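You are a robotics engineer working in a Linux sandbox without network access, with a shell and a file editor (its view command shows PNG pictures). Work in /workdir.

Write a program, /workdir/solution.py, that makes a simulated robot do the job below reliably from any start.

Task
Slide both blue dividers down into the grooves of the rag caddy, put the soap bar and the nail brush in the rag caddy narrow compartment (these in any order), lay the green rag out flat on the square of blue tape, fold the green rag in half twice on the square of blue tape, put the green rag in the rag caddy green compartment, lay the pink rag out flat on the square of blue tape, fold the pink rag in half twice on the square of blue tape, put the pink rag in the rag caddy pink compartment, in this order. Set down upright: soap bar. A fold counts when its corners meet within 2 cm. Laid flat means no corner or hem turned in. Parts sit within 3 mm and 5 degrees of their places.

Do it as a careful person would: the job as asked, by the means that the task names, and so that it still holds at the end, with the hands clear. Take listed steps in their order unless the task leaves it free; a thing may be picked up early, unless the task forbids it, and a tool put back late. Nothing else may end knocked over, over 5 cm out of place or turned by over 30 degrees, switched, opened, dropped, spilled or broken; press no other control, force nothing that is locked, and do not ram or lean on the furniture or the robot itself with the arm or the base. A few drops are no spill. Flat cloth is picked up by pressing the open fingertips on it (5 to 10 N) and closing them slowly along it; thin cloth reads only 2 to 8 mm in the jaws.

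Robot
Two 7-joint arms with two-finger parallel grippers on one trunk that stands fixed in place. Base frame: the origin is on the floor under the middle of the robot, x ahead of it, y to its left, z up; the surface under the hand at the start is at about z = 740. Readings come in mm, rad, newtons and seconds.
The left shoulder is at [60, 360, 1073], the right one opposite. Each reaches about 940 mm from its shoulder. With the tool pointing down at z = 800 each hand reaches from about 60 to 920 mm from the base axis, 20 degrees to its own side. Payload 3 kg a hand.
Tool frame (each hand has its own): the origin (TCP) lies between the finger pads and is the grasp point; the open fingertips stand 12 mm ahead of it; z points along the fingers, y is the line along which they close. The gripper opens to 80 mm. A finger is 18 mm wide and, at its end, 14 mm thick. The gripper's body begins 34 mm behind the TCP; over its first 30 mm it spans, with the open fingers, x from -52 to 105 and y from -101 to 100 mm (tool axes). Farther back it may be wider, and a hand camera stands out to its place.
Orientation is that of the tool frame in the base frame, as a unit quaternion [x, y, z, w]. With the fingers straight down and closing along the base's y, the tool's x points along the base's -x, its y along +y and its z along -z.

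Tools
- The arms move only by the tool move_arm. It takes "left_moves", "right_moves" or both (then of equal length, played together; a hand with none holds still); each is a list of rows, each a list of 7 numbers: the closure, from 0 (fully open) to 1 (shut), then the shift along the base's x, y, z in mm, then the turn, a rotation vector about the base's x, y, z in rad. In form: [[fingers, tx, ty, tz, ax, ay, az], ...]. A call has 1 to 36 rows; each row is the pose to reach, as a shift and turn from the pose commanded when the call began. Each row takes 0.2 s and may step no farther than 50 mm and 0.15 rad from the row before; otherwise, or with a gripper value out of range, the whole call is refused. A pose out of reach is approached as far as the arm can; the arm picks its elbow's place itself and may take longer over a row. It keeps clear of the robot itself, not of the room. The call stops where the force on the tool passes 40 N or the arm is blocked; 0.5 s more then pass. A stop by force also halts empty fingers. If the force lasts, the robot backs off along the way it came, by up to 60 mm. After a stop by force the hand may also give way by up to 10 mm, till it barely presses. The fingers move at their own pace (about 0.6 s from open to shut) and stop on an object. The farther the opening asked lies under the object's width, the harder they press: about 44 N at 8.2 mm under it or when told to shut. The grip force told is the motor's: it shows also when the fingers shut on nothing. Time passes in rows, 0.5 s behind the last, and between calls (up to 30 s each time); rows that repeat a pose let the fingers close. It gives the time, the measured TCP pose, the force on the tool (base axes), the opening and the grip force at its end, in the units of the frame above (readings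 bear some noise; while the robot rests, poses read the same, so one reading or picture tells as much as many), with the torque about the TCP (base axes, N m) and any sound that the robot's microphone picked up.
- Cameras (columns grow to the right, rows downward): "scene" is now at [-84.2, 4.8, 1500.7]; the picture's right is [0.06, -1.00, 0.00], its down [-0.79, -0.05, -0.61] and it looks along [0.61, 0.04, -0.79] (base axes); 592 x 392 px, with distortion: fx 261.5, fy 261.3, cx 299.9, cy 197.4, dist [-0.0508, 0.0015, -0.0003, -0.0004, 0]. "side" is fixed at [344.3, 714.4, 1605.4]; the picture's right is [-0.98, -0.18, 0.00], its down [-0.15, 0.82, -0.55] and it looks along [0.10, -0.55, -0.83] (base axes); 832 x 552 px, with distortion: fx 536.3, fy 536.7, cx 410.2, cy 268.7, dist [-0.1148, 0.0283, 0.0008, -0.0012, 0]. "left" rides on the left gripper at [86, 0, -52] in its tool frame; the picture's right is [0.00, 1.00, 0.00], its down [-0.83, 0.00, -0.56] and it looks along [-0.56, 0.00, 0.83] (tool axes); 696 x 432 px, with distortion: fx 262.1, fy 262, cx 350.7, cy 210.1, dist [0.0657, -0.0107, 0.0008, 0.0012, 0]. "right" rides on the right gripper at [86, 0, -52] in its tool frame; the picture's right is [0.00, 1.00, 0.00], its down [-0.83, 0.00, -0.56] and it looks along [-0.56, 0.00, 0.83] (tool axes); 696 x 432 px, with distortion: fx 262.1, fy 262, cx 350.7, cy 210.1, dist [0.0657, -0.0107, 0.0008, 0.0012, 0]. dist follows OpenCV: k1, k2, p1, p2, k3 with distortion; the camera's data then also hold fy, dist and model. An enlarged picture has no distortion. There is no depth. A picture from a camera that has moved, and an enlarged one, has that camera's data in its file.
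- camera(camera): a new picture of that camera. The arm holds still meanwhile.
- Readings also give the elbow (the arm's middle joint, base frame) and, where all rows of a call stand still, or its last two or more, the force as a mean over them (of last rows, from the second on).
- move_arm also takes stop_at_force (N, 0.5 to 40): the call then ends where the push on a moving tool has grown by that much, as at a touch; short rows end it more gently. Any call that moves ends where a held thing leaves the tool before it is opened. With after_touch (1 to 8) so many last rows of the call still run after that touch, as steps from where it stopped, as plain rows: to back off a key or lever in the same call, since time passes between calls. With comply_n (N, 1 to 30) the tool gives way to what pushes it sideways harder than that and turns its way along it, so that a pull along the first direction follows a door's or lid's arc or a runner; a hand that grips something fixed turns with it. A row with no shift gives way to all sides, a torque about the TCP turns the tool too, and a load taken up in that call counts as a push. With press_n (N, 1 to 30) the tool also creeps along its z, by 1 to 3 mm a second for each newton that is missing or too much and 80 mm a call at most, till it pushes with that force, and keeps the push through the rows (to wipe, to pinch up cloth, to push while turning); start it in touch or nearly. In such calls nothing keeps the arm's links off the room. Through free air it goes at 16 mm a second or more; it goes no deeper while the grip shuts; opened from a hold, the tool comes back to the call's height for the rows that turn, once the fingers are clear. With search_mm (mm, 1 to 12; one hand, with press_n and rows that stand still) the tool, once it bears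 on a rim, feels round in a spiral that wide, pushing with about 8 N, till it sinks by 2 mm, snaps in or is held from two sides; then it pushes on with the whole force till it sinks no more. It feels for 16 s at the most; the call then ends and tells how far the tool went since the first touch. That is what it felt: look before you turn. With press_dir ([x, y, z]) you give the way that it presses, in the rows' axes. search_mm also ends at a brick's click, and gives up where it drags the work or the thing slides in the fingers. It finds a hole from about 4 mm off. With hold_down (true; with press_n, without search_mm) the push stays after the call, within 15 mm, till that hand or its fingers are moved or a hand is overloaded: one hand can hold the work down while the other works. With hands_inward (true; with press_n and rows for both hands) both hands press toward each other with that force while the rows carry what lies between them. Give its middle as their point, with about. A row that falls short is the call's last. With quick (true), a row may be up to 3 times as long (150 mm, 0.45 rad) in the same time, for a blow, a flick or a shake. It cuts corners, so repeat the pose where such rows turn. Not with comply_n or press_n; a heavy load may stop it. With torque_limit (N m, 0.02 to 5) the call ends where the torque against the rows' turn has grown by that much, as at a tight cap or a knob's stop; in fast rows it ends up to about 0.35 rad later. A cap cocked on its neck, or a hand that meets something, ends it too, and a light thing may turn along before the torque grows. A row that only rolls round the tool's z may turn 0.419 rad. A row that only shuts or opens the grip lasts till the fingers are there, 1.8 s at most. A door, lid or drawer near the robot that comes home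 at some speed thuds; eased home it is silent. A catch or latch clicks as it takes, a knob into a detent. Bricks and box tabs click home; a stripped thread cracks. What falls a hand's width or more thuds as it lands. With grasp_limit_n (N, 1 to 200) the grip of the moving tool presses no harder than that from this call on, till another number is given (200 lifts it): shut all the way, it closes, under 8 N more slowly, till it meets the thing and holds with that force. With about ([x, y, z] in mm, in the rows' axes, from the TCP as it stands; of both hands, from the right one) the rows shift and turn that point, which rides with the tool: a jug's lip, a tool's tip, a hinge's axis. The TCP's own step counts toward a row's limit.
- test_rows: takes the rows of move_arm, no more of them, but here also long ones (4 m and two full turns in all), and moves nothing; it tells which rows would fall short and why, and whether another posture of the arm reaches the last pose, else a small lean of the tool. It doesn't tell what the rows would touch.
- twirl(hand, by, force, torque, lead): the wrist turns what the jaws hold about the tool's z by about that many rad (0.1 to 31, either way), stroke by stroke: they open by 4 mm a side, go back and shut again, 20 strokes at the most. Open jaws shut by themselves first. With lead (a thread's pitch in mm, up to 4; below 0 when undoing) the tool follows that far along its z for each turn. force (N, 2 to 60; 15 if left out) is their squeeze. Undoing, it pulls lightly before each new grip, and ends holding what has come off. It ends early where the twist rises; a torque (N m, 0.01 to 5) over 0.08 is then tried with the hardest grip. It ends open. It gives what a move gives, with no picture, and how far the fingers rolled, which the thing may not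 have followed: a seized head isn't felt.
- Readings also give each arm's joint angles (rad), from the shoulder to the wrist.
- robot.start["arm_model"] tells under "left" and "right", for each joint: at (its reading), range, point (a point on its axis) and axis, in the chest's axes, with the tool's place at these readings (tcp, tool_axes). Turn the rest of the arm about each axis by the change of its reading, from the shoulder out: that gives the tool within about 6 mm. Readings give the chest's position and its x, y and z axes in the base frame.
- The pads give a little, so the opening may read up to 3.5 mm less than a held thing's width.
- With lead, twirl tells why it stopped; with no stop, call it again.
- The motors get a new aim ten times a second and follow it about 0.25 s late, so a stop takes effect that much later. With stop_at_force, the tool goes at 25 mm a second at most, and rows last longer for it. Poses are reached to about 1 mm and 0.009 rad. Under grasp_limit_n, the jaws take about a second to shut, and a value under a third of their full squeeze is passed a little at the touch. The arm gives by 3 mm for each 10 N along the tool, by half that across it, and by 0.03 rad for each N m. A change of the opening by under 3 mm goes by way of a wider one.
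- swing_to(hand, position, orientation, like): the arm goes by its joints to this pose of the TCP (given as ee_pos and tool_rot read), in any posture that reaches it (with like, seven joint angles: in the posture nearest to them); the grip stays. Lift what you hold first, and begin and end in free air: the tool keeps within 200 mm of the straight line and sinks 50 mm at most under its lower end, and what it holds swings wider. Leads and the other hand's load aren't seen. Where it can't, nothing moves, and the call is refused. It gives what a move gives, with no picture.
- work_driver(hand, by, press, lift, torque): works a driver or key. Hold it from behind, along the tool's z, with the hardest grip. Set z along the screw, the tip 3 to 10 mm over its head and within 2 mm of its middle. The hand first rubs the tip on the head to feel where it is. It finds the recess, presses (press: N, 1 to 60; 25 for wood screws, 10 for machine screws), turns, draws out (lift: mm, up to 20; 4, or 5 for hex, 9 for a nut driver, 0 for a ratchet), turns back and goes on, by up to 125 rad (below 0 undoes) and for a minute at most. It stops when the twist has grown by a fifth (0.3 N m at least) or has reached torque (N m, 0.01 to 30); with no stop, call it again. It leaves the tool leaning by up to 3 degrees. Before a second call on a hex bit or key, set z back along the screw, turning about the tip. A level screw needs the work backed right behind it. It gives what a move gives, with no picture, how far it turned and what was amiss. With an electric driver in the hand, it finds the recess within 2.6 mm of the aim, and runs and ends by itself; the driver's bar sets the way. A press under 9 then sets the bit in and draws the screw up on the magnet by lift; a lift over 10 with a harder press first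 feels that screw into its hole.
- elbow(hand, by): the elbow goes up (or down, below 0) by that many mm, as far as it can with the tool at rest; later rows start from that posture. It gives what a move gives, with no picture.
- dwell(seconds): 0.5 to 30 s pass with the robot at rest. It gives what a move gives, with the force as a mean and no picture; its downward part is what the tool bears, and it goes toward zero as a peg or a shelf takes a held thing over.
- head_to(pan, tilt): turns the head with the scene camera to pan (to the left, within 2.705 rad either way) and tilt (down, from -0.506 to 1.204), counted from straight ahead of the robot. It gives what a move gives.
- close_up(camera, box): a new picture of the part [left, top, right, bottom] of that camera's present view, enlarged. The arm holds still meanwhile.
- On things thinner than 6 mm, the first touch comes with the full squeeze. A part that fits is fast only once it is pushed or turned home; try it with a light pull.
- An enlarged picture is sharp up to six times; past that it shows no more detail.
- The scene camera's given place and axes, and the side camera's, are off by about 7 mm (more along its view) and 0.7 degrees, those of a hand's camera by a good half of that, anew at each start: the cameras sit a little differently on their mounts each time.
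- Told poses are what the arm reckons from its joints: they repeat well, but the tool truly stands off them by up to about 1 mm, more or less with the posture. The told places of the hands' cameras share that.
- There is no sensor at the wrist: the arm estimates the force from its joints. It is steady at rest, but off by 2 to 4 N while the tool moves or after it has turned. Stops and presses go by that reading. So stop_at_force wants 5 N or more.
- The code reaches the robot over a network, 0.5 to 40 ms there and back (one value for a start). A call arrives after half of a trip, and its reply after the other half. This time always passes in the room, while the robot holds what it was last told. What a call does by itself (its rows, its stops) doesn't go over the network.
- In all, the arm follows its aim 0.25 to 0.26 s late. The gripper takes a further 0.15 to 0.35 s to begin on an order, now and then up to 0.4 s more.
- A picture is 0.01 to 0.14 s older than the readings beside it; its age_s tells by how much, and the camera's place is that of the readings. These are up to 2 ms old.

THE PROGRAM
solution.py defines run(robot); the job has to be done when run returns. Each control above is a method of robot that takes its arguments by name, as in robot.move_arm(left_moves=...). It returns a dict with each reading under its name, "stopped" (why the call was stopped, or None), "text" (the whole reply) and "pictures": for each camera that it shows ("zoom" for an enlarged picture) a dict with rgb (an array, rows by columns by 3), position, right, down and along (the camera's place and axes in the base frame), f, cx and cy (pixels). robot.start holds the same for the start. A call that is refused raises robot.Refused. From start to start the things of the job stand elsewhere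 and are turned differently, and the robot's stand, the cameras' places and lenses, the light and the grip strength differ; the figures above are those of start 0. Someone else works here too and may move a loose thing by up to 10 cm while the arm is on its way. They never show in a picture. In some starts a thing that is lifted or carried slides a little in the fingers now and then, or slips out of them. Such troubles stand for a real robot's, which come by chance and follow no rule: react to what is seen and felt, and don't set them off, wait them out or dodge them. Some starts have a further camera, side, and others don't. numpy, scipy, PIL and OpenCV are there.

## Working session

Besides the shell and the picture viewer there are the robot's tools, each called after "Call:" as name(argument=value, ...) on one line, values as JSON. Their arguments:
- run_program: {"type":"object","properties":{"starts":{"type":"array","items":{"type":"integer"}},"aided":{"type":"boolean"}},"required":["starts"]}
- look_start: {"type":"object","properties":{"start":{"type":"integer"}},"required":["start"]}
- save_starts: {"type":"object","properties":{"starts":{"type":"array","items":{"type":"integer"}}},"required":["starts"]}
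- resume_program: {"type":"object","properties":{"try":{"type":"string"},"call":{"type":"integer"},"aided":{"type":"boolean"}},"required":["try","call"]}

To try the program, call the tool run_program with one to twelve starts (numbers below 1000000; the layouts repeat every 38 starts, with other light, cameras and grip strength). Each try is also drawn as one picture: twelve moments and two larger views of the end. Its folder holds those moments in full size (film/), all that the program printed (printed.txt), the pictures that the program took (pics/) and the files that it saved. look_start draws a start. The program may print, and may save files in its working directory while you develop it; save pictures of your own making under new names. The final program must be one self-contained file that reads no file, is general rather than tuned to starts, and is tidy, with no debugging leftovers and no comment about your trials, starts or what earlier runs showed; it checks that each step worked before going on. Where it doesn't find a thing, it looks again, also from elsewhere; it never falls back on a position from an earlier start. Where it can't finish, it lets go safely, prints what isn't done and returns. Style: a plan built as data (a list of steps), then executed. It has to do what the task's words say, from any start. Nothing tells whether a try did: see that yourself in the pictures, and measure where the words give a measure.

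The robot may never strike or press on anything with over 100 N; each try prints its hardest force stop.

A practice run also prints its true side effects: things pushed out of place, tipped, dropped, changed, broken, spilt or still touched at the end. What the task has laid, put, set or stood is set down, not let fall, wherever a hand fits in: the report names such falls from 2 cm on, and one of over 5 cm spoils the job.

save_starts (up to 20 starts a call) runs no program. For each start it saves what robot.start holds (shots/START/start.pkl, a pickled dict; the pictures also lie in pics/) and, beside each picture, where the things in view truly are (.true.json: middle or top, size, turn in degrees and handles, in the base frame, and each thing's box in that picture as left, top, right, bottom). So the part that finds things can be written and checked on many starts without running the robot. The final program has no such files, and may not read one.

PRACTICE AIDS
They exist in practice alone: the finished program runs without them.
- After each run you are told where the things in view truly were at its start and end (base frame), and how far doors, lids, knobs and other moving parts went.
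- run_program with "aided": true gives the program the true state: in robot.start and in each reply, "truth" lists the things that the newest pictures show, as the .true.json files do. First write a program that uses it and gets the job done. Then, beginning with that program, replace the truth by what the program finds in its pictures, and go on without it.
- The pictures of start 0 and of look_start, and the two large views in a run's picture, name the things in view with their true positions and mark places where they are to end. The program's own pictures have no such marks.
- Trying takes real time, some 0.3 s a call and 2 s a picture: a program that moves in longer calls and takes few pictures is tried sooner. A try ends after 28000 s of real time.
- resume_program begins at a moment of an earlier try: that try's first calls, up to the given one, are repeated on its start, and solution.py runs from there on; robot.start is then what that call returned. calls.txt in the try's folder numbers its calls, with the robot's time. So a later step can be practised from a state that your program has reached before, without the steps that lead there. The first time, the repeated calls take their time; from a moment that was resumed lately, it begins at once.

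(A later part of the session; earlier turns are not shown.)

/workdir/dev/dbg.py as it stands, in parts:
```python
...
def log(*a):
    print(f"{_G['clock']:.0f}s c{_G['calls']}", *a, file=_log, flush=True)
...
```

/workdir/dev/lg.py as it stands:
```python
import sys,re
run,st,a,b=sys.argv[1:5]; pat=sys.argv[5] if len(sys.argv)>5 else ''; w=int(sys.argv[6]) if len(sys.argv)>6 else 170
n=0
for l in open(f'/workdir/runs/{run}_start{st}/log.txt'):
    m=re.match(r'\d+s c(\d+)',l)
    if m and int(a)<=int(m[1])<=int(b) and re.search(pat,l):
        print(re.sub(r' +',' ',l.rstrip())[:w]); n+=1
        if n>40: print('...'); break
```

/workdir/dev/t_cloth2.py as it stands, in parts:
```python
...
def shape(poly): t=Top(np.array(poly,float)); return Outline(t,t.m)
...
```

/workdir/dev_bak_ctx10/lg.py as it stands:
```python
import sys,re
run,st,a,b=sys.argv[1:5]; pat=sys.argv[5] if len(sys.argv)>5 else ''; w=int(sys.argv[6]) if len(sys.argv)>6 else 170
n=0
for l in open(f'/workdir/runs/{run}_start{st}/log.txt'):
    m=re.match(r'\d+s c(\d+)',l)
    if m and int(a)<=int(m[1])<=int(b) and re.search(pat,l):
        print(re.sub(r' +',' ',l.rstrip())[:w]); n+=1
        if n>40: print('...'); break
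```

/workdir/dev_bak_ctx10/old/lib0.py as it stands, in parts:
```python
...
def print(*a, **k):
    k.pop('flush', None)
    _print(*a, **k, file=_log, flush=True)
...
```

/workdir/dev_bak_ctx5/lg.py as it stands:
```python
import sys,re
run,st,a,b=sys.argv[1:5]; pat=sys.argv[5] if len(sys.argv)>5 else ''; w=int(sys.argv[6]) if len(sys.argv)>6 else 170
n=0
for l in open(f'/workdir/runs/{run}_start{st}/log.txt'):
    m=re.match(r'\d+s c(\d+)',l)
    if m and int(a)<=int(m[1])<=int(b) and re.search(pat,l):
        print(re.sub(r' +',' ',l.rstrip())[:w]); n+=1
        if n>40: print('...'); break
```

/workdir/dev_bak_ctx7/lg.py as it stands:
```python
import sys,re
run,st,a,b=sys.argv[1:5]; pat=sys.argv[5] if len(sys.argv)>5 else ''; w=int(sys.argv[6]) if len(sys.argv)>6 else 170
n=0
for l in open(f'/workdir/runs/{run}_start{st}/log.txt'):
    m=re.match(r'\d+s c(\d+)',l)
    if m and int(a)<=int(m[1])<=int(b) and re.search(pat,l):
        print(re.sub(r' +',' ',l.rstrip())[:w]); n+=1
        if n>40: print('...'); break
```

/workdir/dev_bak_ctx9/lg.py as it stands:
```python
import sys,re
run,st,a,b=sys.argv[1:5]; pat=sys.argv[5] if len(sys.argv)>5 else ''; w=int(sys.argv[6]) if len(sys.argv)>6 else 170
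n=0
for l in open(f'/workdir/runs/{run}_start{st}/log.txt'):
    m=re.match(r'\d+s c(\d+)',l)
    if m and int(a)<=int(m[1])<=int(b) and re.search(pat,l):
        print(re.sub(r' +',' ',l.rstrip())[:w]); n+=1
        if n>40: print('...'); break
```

View /tmp/m.png

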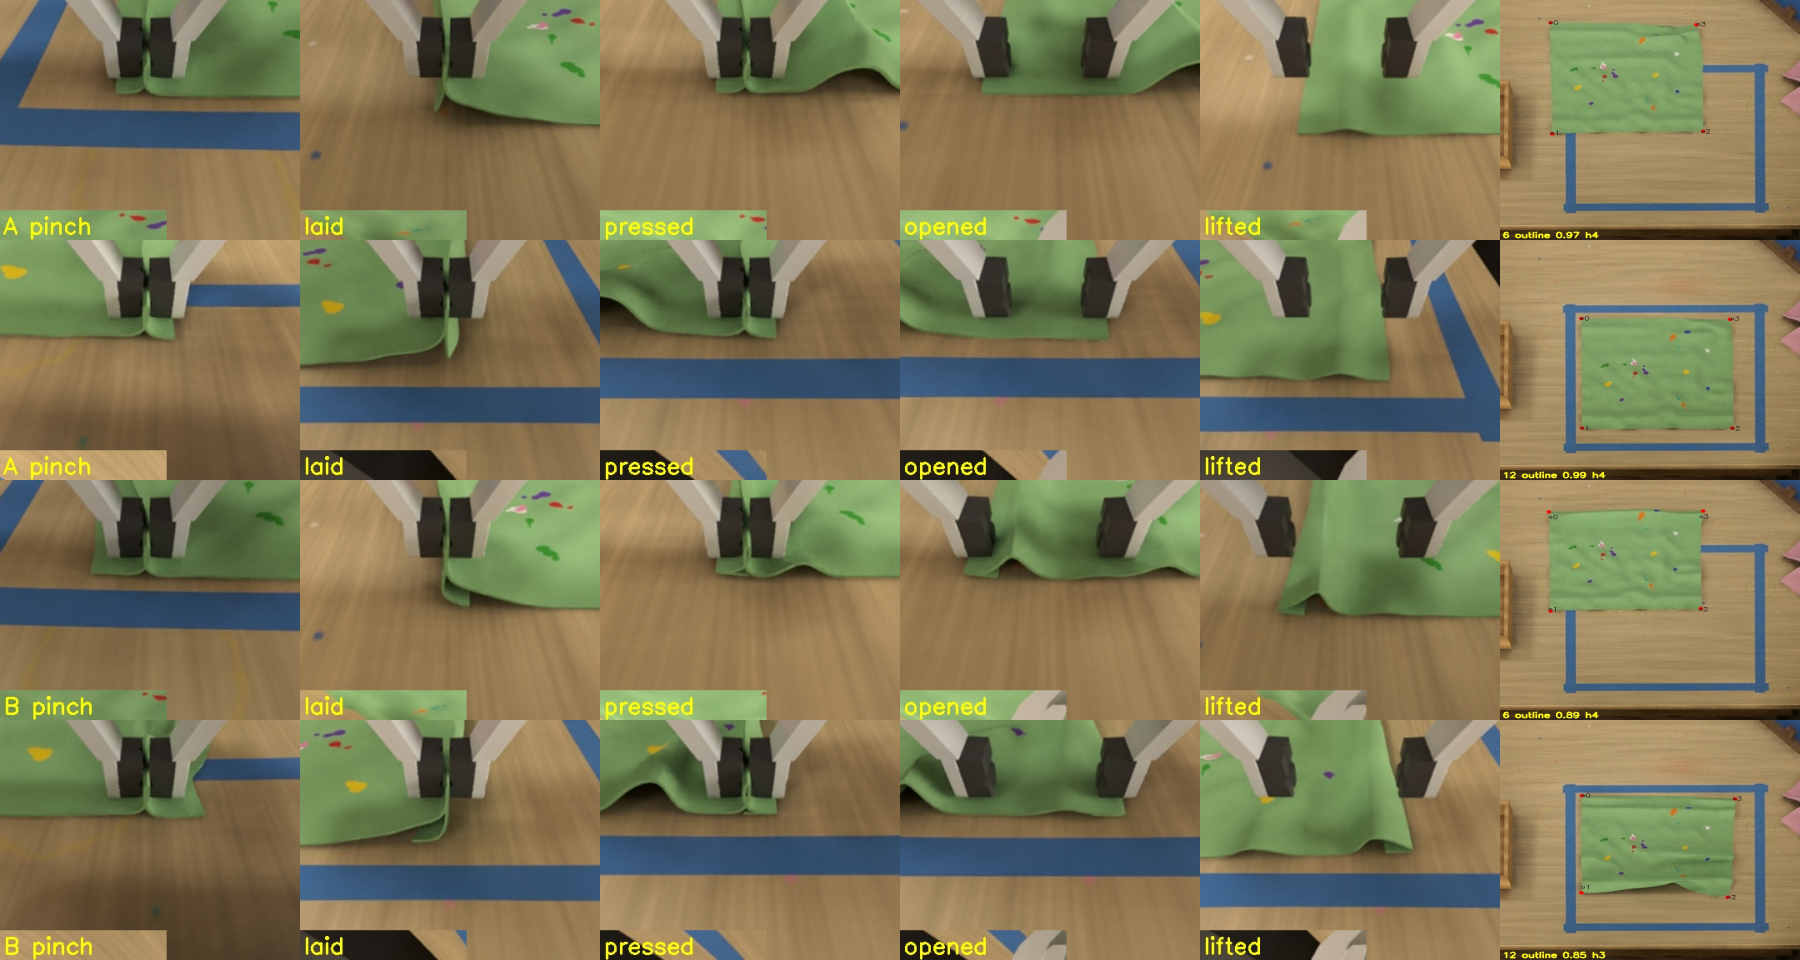

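```bash
cd /workdir/dev; python3 lg.py 043 52 245 400 'TRUE|relay|pressed|pinched|OUTLINE|stretched|STOP' 175 | head -60; python3 - <<'EOF'
import glob,cv2,numpy as np,re
fs=sorted(glob.glob('/workdir/runs/043_start52/d*_outline.jpg'),key=lambda f:int(re.search(r'/d(\d+)_',f)[1]))[1:7]
fs+=sorted(glob.glob('/workdir/runs/043_start39/d*_outline.jpg'),key=lambda f:int(re.search(r'/d(\d+)_',f)[1]))[1:5]
ims=[]
for f in fs:
    im=cv2.imread(f); im=np.pad(im,((0,max(0,520-im.shape[0])),(0,max(0,480-im.shape[1])),(0,0)))[:520,:480]
    ims.append(cv2.resize(im,(384,416)))
cv2.imwrite('/tmp/m.png',np.vstack([np.hstack(ims[:5]),np.hstack(ims[5:10])]))
EOF
```

```text
465s c249 TRUE green [[713, 126, 748], [580, -72, 748], [637, -181, 742], [504, 44, 741]] sides [239, 123, 261, 225] open 0.59 top 764.0
465s c249 OUTLINE area 0.607 corners 3 err [[-2, 1], [94, 69], [-1, 2]] hems 2 flat False
465s c249 relay sense -1 {'left': (array([533.5, 43.3]), -1.04), 'right': (array([ 649.7, -151.5]), 2.1)}
472s c251 pressed | l p[533.7 42.3 753.9] y-60.1 F[-1.3 2.3 3.7] w32.0 | r p[ 650.8 -151.6 753.9] y120.3 F[-2. -1.4 6.5] w32.0
478s c252 pinched | l p[534.1 42.4 753.9] y-60.2 F[0.2 0.1 3.3] w2.9 | r p[ 650.8 -151.1 753.9] y120.3 F[-1. -0.6 5.2] w2.3
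498s c263 TRUE green [[669, 76, 742], [615, -181, 741], [399, -153, 741], [406, 105, 741]] sides [263, 218, 258, 265] open 0.88 top 766.0
498s c263 OUTLINE area 0.876 corners 4 err [[-1, -2], [0, 1], [-4, 2], [0, 2]] hems 3 flat False
498s c263 relay sense 1 {'left': (array([638.9, 65.4]), -1.76), 'right': (array([ 594.2, -158.7]), 1.38)}
504s c265 pressed | l p[639.7 65.9 754.1] y-101.0 F[-2.4 0.6 1.5] w31.7 | r p[ 595. -158.6 753.9] y79.3 F[-0.7 -0.8 5.6] w32.2
507s c266 pinched | l p[640.2 65.5 754. ] y-101.0 F[-1.7 0.8 3.6] w2.3 | r p[ 595.1 -158.3 753.9] y79.3 F[-0.4 -0.7 4.7] w2.3
527s c277 TRUE green [[714, 107, 741], [716, -157, 741], [454, -165, 741], [456, 100, 741]] sides [264, 262, 265, 258] open 0.99 top 747.0
527s c277 OUTLINE area 0.985 corners 4 err [[-2, 1], [-3, 1], [-4, 1], [-1, 1]] hems 4 flat False
527s c277 relay sense -1 {'left': (array([480.1, 83.6]), -1.58), 'right': (array([ 479.1, -146.2]), 1.56)}
534s c279 pressed | l p[480.1 83.4 754. ] y-90.6 F[0. 0.1 3.6] w32.0 | r p[ 480.2 -146.7 753.9] y89.7 F[-0.2 -1.3 8.8] w32.0
536s c280 pinched | l p[480.4 83.4 754. ] y-90.6 F[0.3 0.2 3.5] w2.3 | r p[ 480.2 -146.1 754.1] y89.8 F[ 0.4 -2.5 7.9] w2.3
556s c291 TRUE green [[619, 116, 741], [621, -150, 741], [406, -156, 748], [404, 107, 747]] sides [266, 215, 263, 215] open 0.81 top 751.0
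556s c291 OUTLINE area 0.804 corners 3 err [[-3, 1], [-3, 1], [2, 5]] hems 2 flat False
556s c291 relay sense 1 {'left': (array([592.1, 100.9]), -1.56), 'right': (array([ 593.3, -132. ]), 1.58)}
563s c293 pressed | l p[592.6 100.3 754.1] y-89.8 F[-0.3 -0.3 4.2] w31.3 | r p[ 593.7 -132. 754. ] y90.6 F[-1.1 -2.1 5.8] w31.7
568s c294 pinched | l p[592.9 100.1 754.1] y-90.1 F[-1.7 0.6 3.3] w2.9 | r p[ 594.2 -131.5 754. ] y90.6 F[-1.2 -1.6 5.9] w3.1
588s c305 TRUE green [[715, 107, 741], [721, -158, 741], [471, -179, 741], [454, 87, 741]] sides [265, 251, 267, 262] open 0.97 top 753.0
588s c305 OUTLINE area 0.972 corners 4 err [[-2, 2], [-3, 1], [-2, 0], [-2, 1]] hems 4 flat False
588s c305 relay sense -1 {'left': (array([479.1, 72.2]), -1.51), 'right': (array([ 494.1, -159.7]), 1.64)}
595s c307 pressed | l p[479.3 72. 754. ] y-86.5 F[-1.3 1.2 5.7] w32.6 | r p[ 494.4 -159.3 753.9] y93.7 F[-1.8 -0.4 5.6] w32.2
597s c308 pinched | l p[480.1 71.1 754.1] y-86.4 F[0.1 1.3 4.7] w2.3 | r p[ 494.4 -159. 753.8] y93.7 F[-1.2 -0.7 6.9] w2.3
617s c319 TRUE green [[620, 116, 741], [621, -150, 741], [407, -157, 745], [404, 108, 747]] sides [266, 214, 265, 216] open 0.82 top 752.0
617s c319 OUTLINE area 0.808 corners 3 err [[-3, 1], [-3, 1], [1, 6]] hems 2 flat False
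623s c321 pressed | l p[432.8 85.6 754.9] y-36.8 F[-0.2 -0.3 3.8] w42.5
625s c322 pinched | l p[432.6 85.5 755.1] y-36.8 F[ 1. -1. 4.1] w2.2
679s c354 TRUE green [[515, 30, 741], [660, -193, 741], [557, -59, 744], [690, 162, 744]] sides [266, 169, 258, 219] open 0.53 top 764.0
679s c354 OUTLINE area 0.583 corners 3 err [[2, 0], [67, 48], [-2, 1]] hems 2 flat False
679s c354 relay sense -1 {'left': (array([544.6, 30.2]), -0.98), 'right': (array([ 673.5, -165.1]), 2.16)}
687s c356 pressed | l p[545.1 29.8 754. ] y-56.5 F[-1.6 0.8 3.1] w32.2 | r p[ 674.6 -165.6 754. ] y123.7 F[-3.9 -0.2 5.1] w32.4
689s c357 pinched | l p[545.1 29.5 754. ] y-56.3 F[-0.8 0.6 3.2] w2.3 | r p[ 674.8 -165.3 754. ] y123.7 F[-3.5 -0.8 5.4] w2.3
713s c369 TRUE green [[374, 104, 741], [409, -157, 741], [666, -105, 741], [618, 155, 741]] sides [263, 262, 264, 249] open 0.97 top 757.0
713s c369 OUTLINE area 0.970 corners 4 err [[0, 0], [2, 1], [-2, 0], [-1, 2]] hems 4 flat False
713s c369 relay sense 1 {'left': (array([592.9, 133.6]), -1.37), 'right': (array([638.6, -93. ]), 1.77)}
719s c371 pressed | l p[592.7 133.3 754.1] y-78.6 F[-1.8 0.5 2.4] w32.4 | r p[638.4 -93.3 754.1] y101.2 F[-3.5 -1.8 5.7] w31.7
725s c372 pinched | l p[593.9 132.8 754. ] y-78.7 F[-0.9 0.9 3.8] w2.3 | r p[638.7 -92.7 754.1] y101.1 F[-2.6 -1.3 4.7] w3.1
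745s c383 TRUE green [[454, 104, 741], [453, -161, 741], [716, -157, 741], [716, 108, 742]] sides [265, 263, 265, 262] open 1.0 top 748.0
745s c383 OUTLINE area 0.995 corners 4 err [[-1, 0], [-1, 2], [-3, 0], [-1, 2]] hems 4 flat False
...
```

View /tmp/m.png

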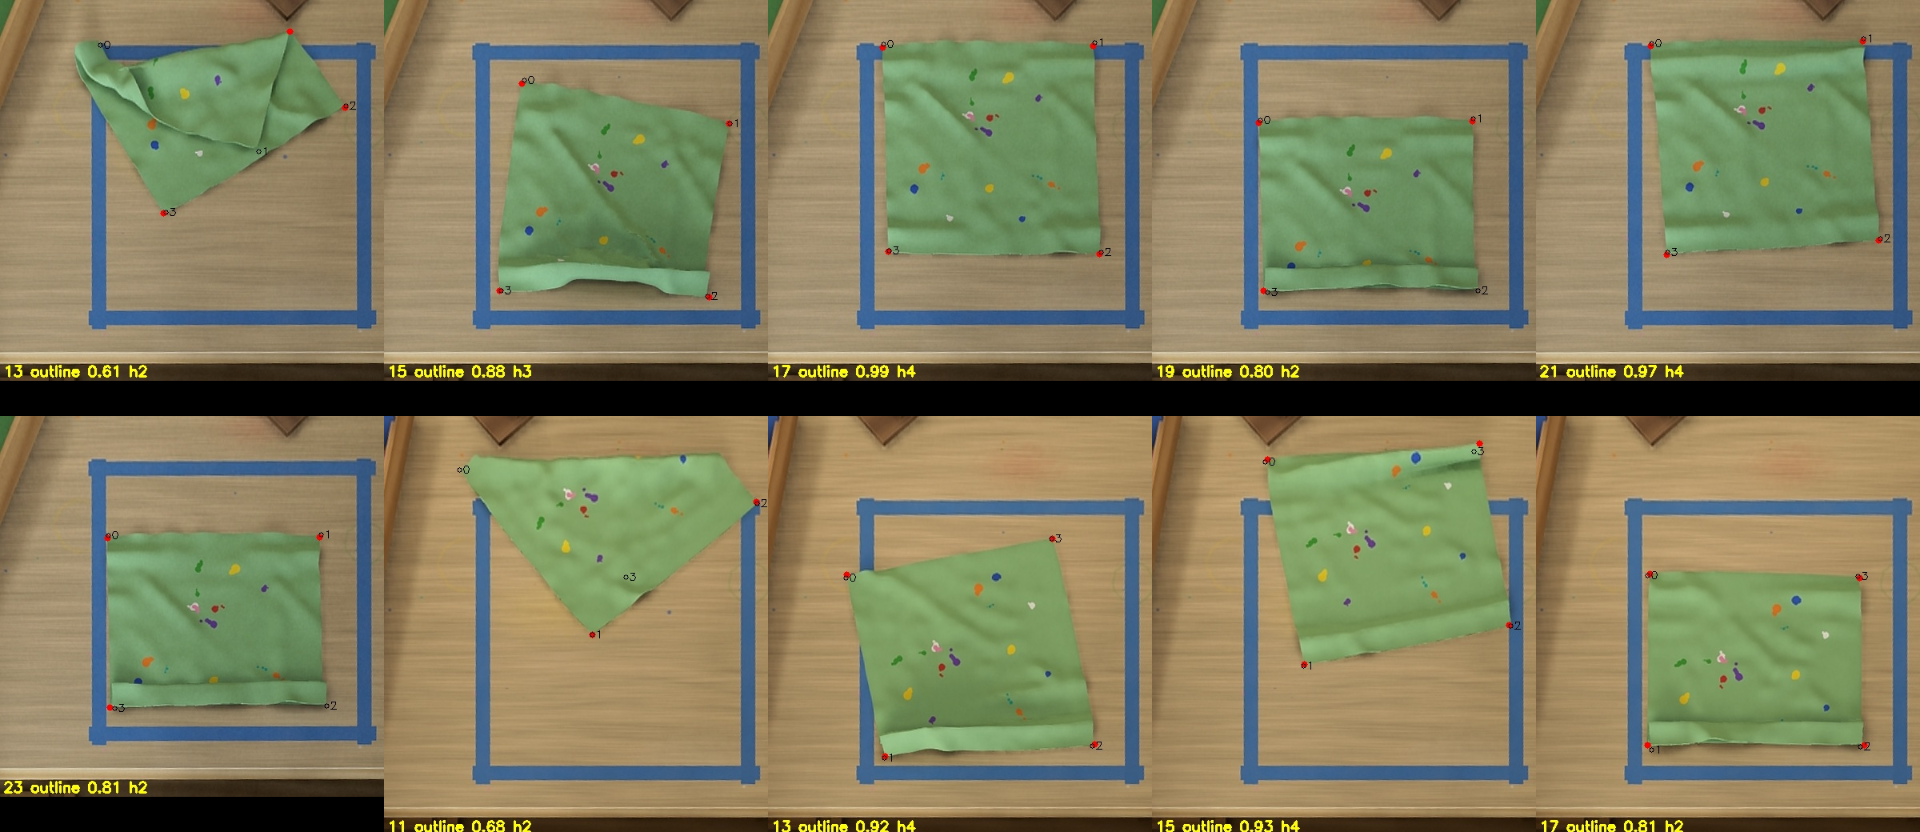

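```bash
cd /workdir/dev; python3 lg.py 043 42 278 480 'TRUE|SCAN|TOOK|bite|OUTLINE|STOP' 200 | head -32; python3 - <<'EOF'
import glob,cv2,numpy as np,re
key=lambda f:int(re.search(r'/d(\d+)_',f)[1])
fs=sorted(glob.glob('/workdir/runs/043_start42/d*.jpg'),key=key)
print([f.split('/')[-1] for f in fs][20:60])
fs=[f for f in fs if re.search('outline|spread|pick',f)]
i=[k for k,f in enumerate(fs) if 'outline' in f][4]
ims=[]
for f in fs[i:i+12]:
    im=cv2.imread(f); s=min(320/im.shape[1],300/im.shape[0]); im=cv2.resize(im,None,fx=s,fy=s,interpolation=cv2.INTER_AREA)
    ims.append(np.pad(im,((0,300-im.shape[0]),(0,320-im.shape[1]),(0,0))))
cv2.imwrite('/tmp/m.png',np.vstack([np.hstack(ims[:6]),np.hstack(ims[6:12])]))
EOF
```

```text
540s c281 TRUE pink [[706, -436, 741], [707, -299, 748], [643, -296, 741], [620, -527, 741]] sides [137, 64, 232, 125] open 0.37 top 800.0
540s c281 OUTLINE area 0.420 corners 3 err [[-1, 1], [62, -27], [0, 2]] hems 0 flat False
583s c300 SCAN length 323 tip [-69.3 -21.5 976.6] miss 19.3 true [-81.6 -28.4 974. ] [20.3 44. 2. ] corner drops [ -8 221 230 326]
592s c307 TOOK left w 2.0 miss [-10. -1.4] off [-0.5 -0.6 -0.4] corners at [ 25 123 141 331]
624s c325 SCAN length 333 tip [-34.8 1.9 967.2] miss 20.7 true [-38.1 4.4 961.2] [ 4.9 40. 2. ] corner drops [-12 221 233 339]
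624s c325 bite above 56 offsets [62, 4]
638s c333 TOOK right w 2.5 miss [-2.2 -0.2] off [-0.3 -0. 0.1] corners at [ 63 88 92 291]
655s c342 TRUE pink [[688, 96, 759], [587, -131, 743], [641, -274, 743], [604, -133, 741]] sides [249, 153, 146, 245] open 0.36 top 767.0
655s c342 OUTLINE area 0.394 corners 2 err [[97, 66], [1, 2]] hems 1 flat False
690s c361 SCAN length 329 tip [ 58.6 -26.8 970.5] miss 39.2 true [ 59.9 -25.2 969. ] [17.1 22.1 6. ] corner drops [ 4 204 229 334]
700s c368 TOOK right w 1.8 miss [-10. -10.] off [-0.4 0.7 -0. ] corners at [ 26 98 130 327]
730s c386 SCAN length 335 tip [-13.3 45.5 964.8] miss 6.2 true [ -9.7 44.7 962.7] [14.2 7.8 1. ] corner drops [-23 226 227 338]
730s c386 bite above 56 offsets [58, 6]
743s c394 TOOK left w 1.8 miss [10. 10.] off [-0.7 -0.4 -0.1] corners at [ 72 75 118 297]
762s c404 TRUE pink [[577, 137, 744], [605, 20, 741], [690, -220, 761], [630, 33, 741]] sides [120, 255, 261, 117] open 0.34 top 765.0
762s c404 OUTLINE area 0.339 corners 0 err [] hems 1 flat False
795s c423 SCAN length 306 tip [ 35.1 -54. 994.3] miss 17.6 true [ 36.5 -59.2 991.7] [9.7 5.4 1. ] corner drops [ 14 175 194 308]
805s c430 TOOK right w 2.5 miss [-7.6 5.2] off [0.6 0.6 0.3] corners at [ 26 98 120 280]
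837s c448 SCAN length 322 tip [ 17.8 -29.3 977.7] miss 4.2 true [ 16.2 -28.1 974.2] [12.3 4.7 1. ] corner drops [ 9 189 203 326]
837s c448 bite above 56 offsets [39, 7]
846s c455 TOOK left w 2.5 miss [4.2 5.9] off [-0.1 0.1 -0. ] corners at [ 66 76 83 256]
864s c464 TRUE pink [[664, 114, 747], [605, -64, 744], [709, -219, 792], [615, -39, 743]] sides [188, 193, 209, 161] open 0.33 top 792.0
864s c464 OUTLINE area 0.352 corners 2 err [[46, -13], [70, -52]] hems 1 flat False
['d23_took.jpg', 'd24_spread.jpg', 'd25_outline.jpg', 'd26_pick.jpg', 'd27_scan.jpg', 'd28_took.jpg', 'd29_scan.jpg', 'd30_took.jpg', 'd31_spread.jpg', 'd32_outline.jpg', 'd33_pick.jpg', 'd34_scan.jpg', 'd35_took.jpg', 'd36_scan.jpg', 'd37_took.jpg', 'd38_spread.jpg', 'd39_outline.jpg', 'd40_pick.jpg', 'd41_scan.jpg', 'd42_took.jpg', 'd43_scan.jpg', 'd44_took.jpg', 'd45_scan.jpg', 'd46_took.jpg', 'd47_spread.jpg', 'd48_outline.jpg', 'd49_pick.jpg', 'd50_scan.jpg', 'd51_took.jpg', 'd52_scan.jpg', 'd53_took.jpg', 'd54_scan.jpg', 'd55_took.jpg', 'd56_spread.jpg', 'd57_outline.jpg', 'd58_pick.jpg', 'd59_scan.jpg', 'd60_took.jpg', 'd61_scan.jpg', 'd62_took.jpg']
```

View /tmp/m.png

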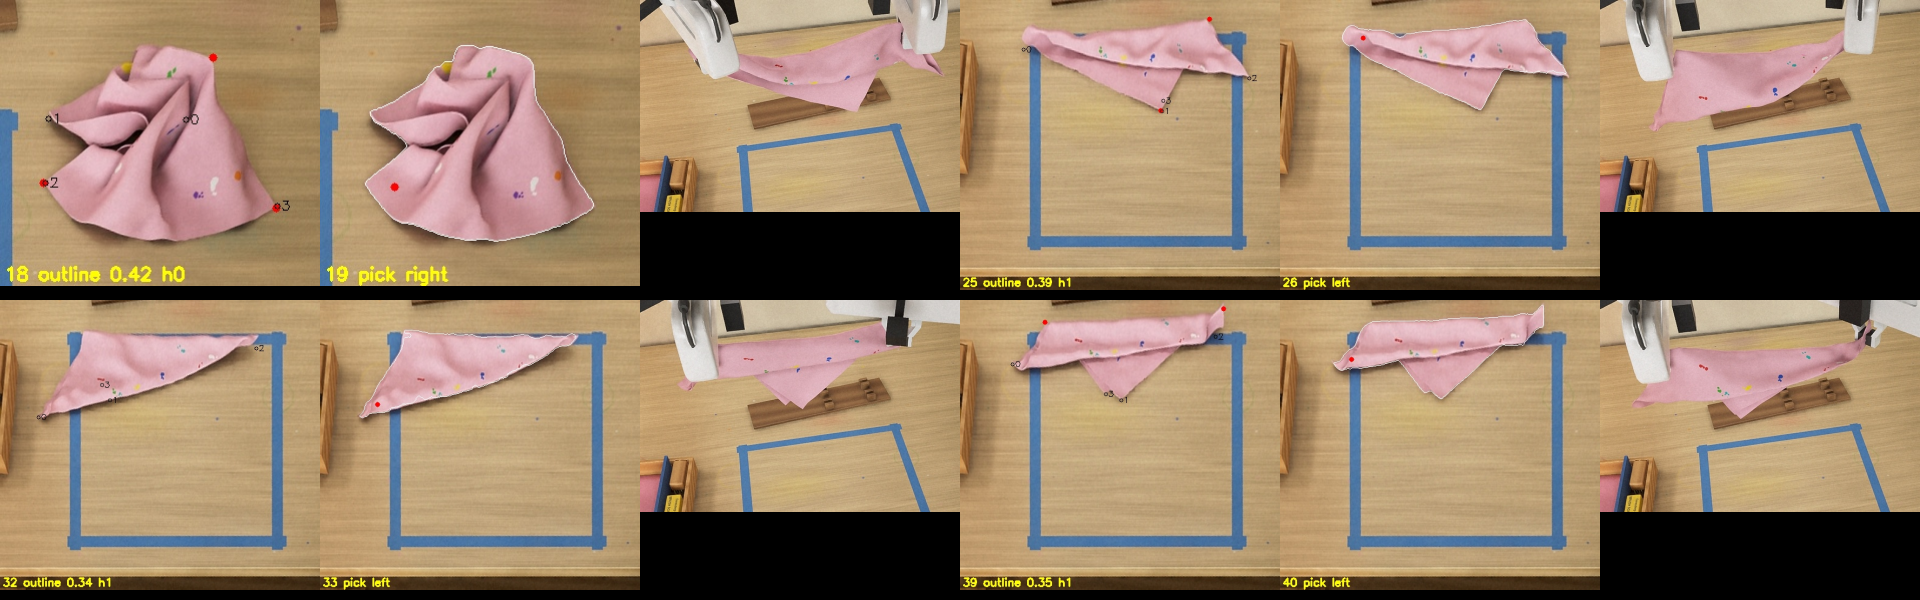

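```bash
cd /workdir/runs; python3 - <<'EOF'
import glob,re
rows=[]
for f in sorted(glob.glob('043_start*/log.txt')):
    L=open(f).read().split('\n'); st=None
    for l in L:
        if 'bite above' in l: st={'b':l.split('bite above')[1]}
        elif 'TOOK' in l and st is not None and 'w' not in st:
            st['w']=float(re.search(r' w ([-\d.]+)',l)[1]); st['c']=l.split('corners at')[1]
        elif 'OUTLINE' in l and st and 'w' in st:
            rows.append((st['w'],f[9:11],st['b'],st['c'],re.search(r'area ([\d.]+)',l)[1],re.search(r'hems (\d+)',l)[1])); st=None
for r in sorted(rows): print(*r)
EOF
```

```text
1.5 56  56 offsets [42, 14]  [ 74  84 137 289] 0.700 2
1.7 43  56 offsets [70, 47]  [ 57  67 137 282] 0.716 3
1.8 38  56 offsets [44, 46]  [ 64  66  87 291] 0.584 3
1.8 42  56 offsets [58, 6]  [ 72  75 118 297] 0.339 1
1.9 38  56 offsets [43, 69]  [ 65  92 102 305] 0.710 2
1.9 38  56 offsets [62, 55]  [ 79 111 122 288] 0.735 3
1.9 39  56 offsets [45, 62]  [ 62  76  82 285] 0.596 2
1.9 39  56 offsets [56, 46]  [ 69 139 162 287] 0.623 0
1.9 39  56 offsets [57, 47]  [ 41  68  87 270] 0.575 1
1.9 47  56 offsets [46, 7]  [ 67  78 115 285] 0.689 2
1.9 47  56 offsets [49, 54]  [ 62  65 143 316] 0.630 2
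1.9 47  56 offsets [53, 34]  [ 85  90 109 307] 0.738 2
1.9 48  56 offsets [57, 24]  [ 63  64  81 281] 0.678 2
1.9 50  56 offsets [39, 73]  [ 55  63 152 288] 0.530 3
1.9 50  56 offsets [48, 17]  [ 67  76  88 297] 0.624 2
1.9 50  56 offsets [52, 65]  [ 71  80 119 310] 0.687 4
1.9 50  56 offsets [6, 62]  [ 54  69  95 286] 0.415 1
1.9 56  56 offsets [38, 56]  [ 51  76  96 270] 0.499 1
1.9 56  56 offsets [44, 56]  [ 81  98 119 300] 0.598 2
1.9 56  56 offsets [55, 46]  [ 86  90  98 281] 0.670 2
1.9 56  56 offsets [63, 39]  [ 64  98 129 287] 0.693 3
2.0 40  56 offsets [47, 37]  [ 72  89 139 225] 0.751 3
2.0 40  56 offsets [57, 41]  [ 82  86 100 295] 0.626 2
2.0 42  56 offsets [19, 45]  [ 62  73  77 304] 0.344 1
2.0 42  56 offsets [50, 46]  [ 53  69 123 275] 0.672 2
2.0 43  56 offsets [49, 37]  [ 41  72 108 292] 0.461 2
2.0 45  56 offsets [49, 60]  [ 68  74 118 290] 0.689 2
2.0 45  56 offsets [51, 51]  [ 73  75 112 291] 0.690 2
2.0 45  56 offsets [54, 21]  [ 76 101 102 285] 0.612 2
2.0 52  56 offsets [34, 59]  [ 53  65  94 279] 0.607 2
2.0 55  56 offsets [35, 39]  [ 55  74  79 303] 0.622 2
2.0 55  56 offsets [45, 64]  [ 78  83 111 259] 0.755 3
2.0 55  56 offsets [53, 62]  [ 77  82 115 284] 0.625 3
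2.1 48  56 offsets [30, 53]  [ 86  87  98 291] 0.369 2
2.2 39  56 offsets [61, 42]  [ 63  96 114 299] 0.685 2
2.2 45  56 offsets [42, 66]  [ 60 118 139 263] 0.645 1
2.2 52  56 offsets [16, 38]  [ 66  84 119 277] 0.597 3
2.2 52  56 offsets [70, 42]  [ 65  98 107 293] 0.645 2
2.3 52  56 offsets [60, 53]  [ 76 104 129 286] 0.583 2
2.5 42  56 offsets [39, 7]  [ 66  76  83 256] 0.352 1
2.5 42  56 offsets [52, 6]  [ 50  74  75 289] 0.356 1
2.5 42  56 offsets [62, 4]  [ 63  88  92 291] 0.394 1
2.5 48  56 offsets [50, 45]  [ 68  76  79 287] 0.582 2
2.5 52  56 offsets [49, 9]  [ 69  88  91 275] 0.403 2
2.6 39  56 offsets [48, 54]  [ 63 125 128 287] 0.585 2
2.6 50  56 offsets [46, 21]  [ 76  81  99 293] 0.415 1
2.7 47  56 offsets [56, 38]  [ 46  75  81 277] 0.555 2
2.9 42  56 offsets [48, 19]  [ 74  75  78 273] 0.627 2
3.1 42  76 offsets [16, 59]  [ 99 116 120 248] 0.348 1
```

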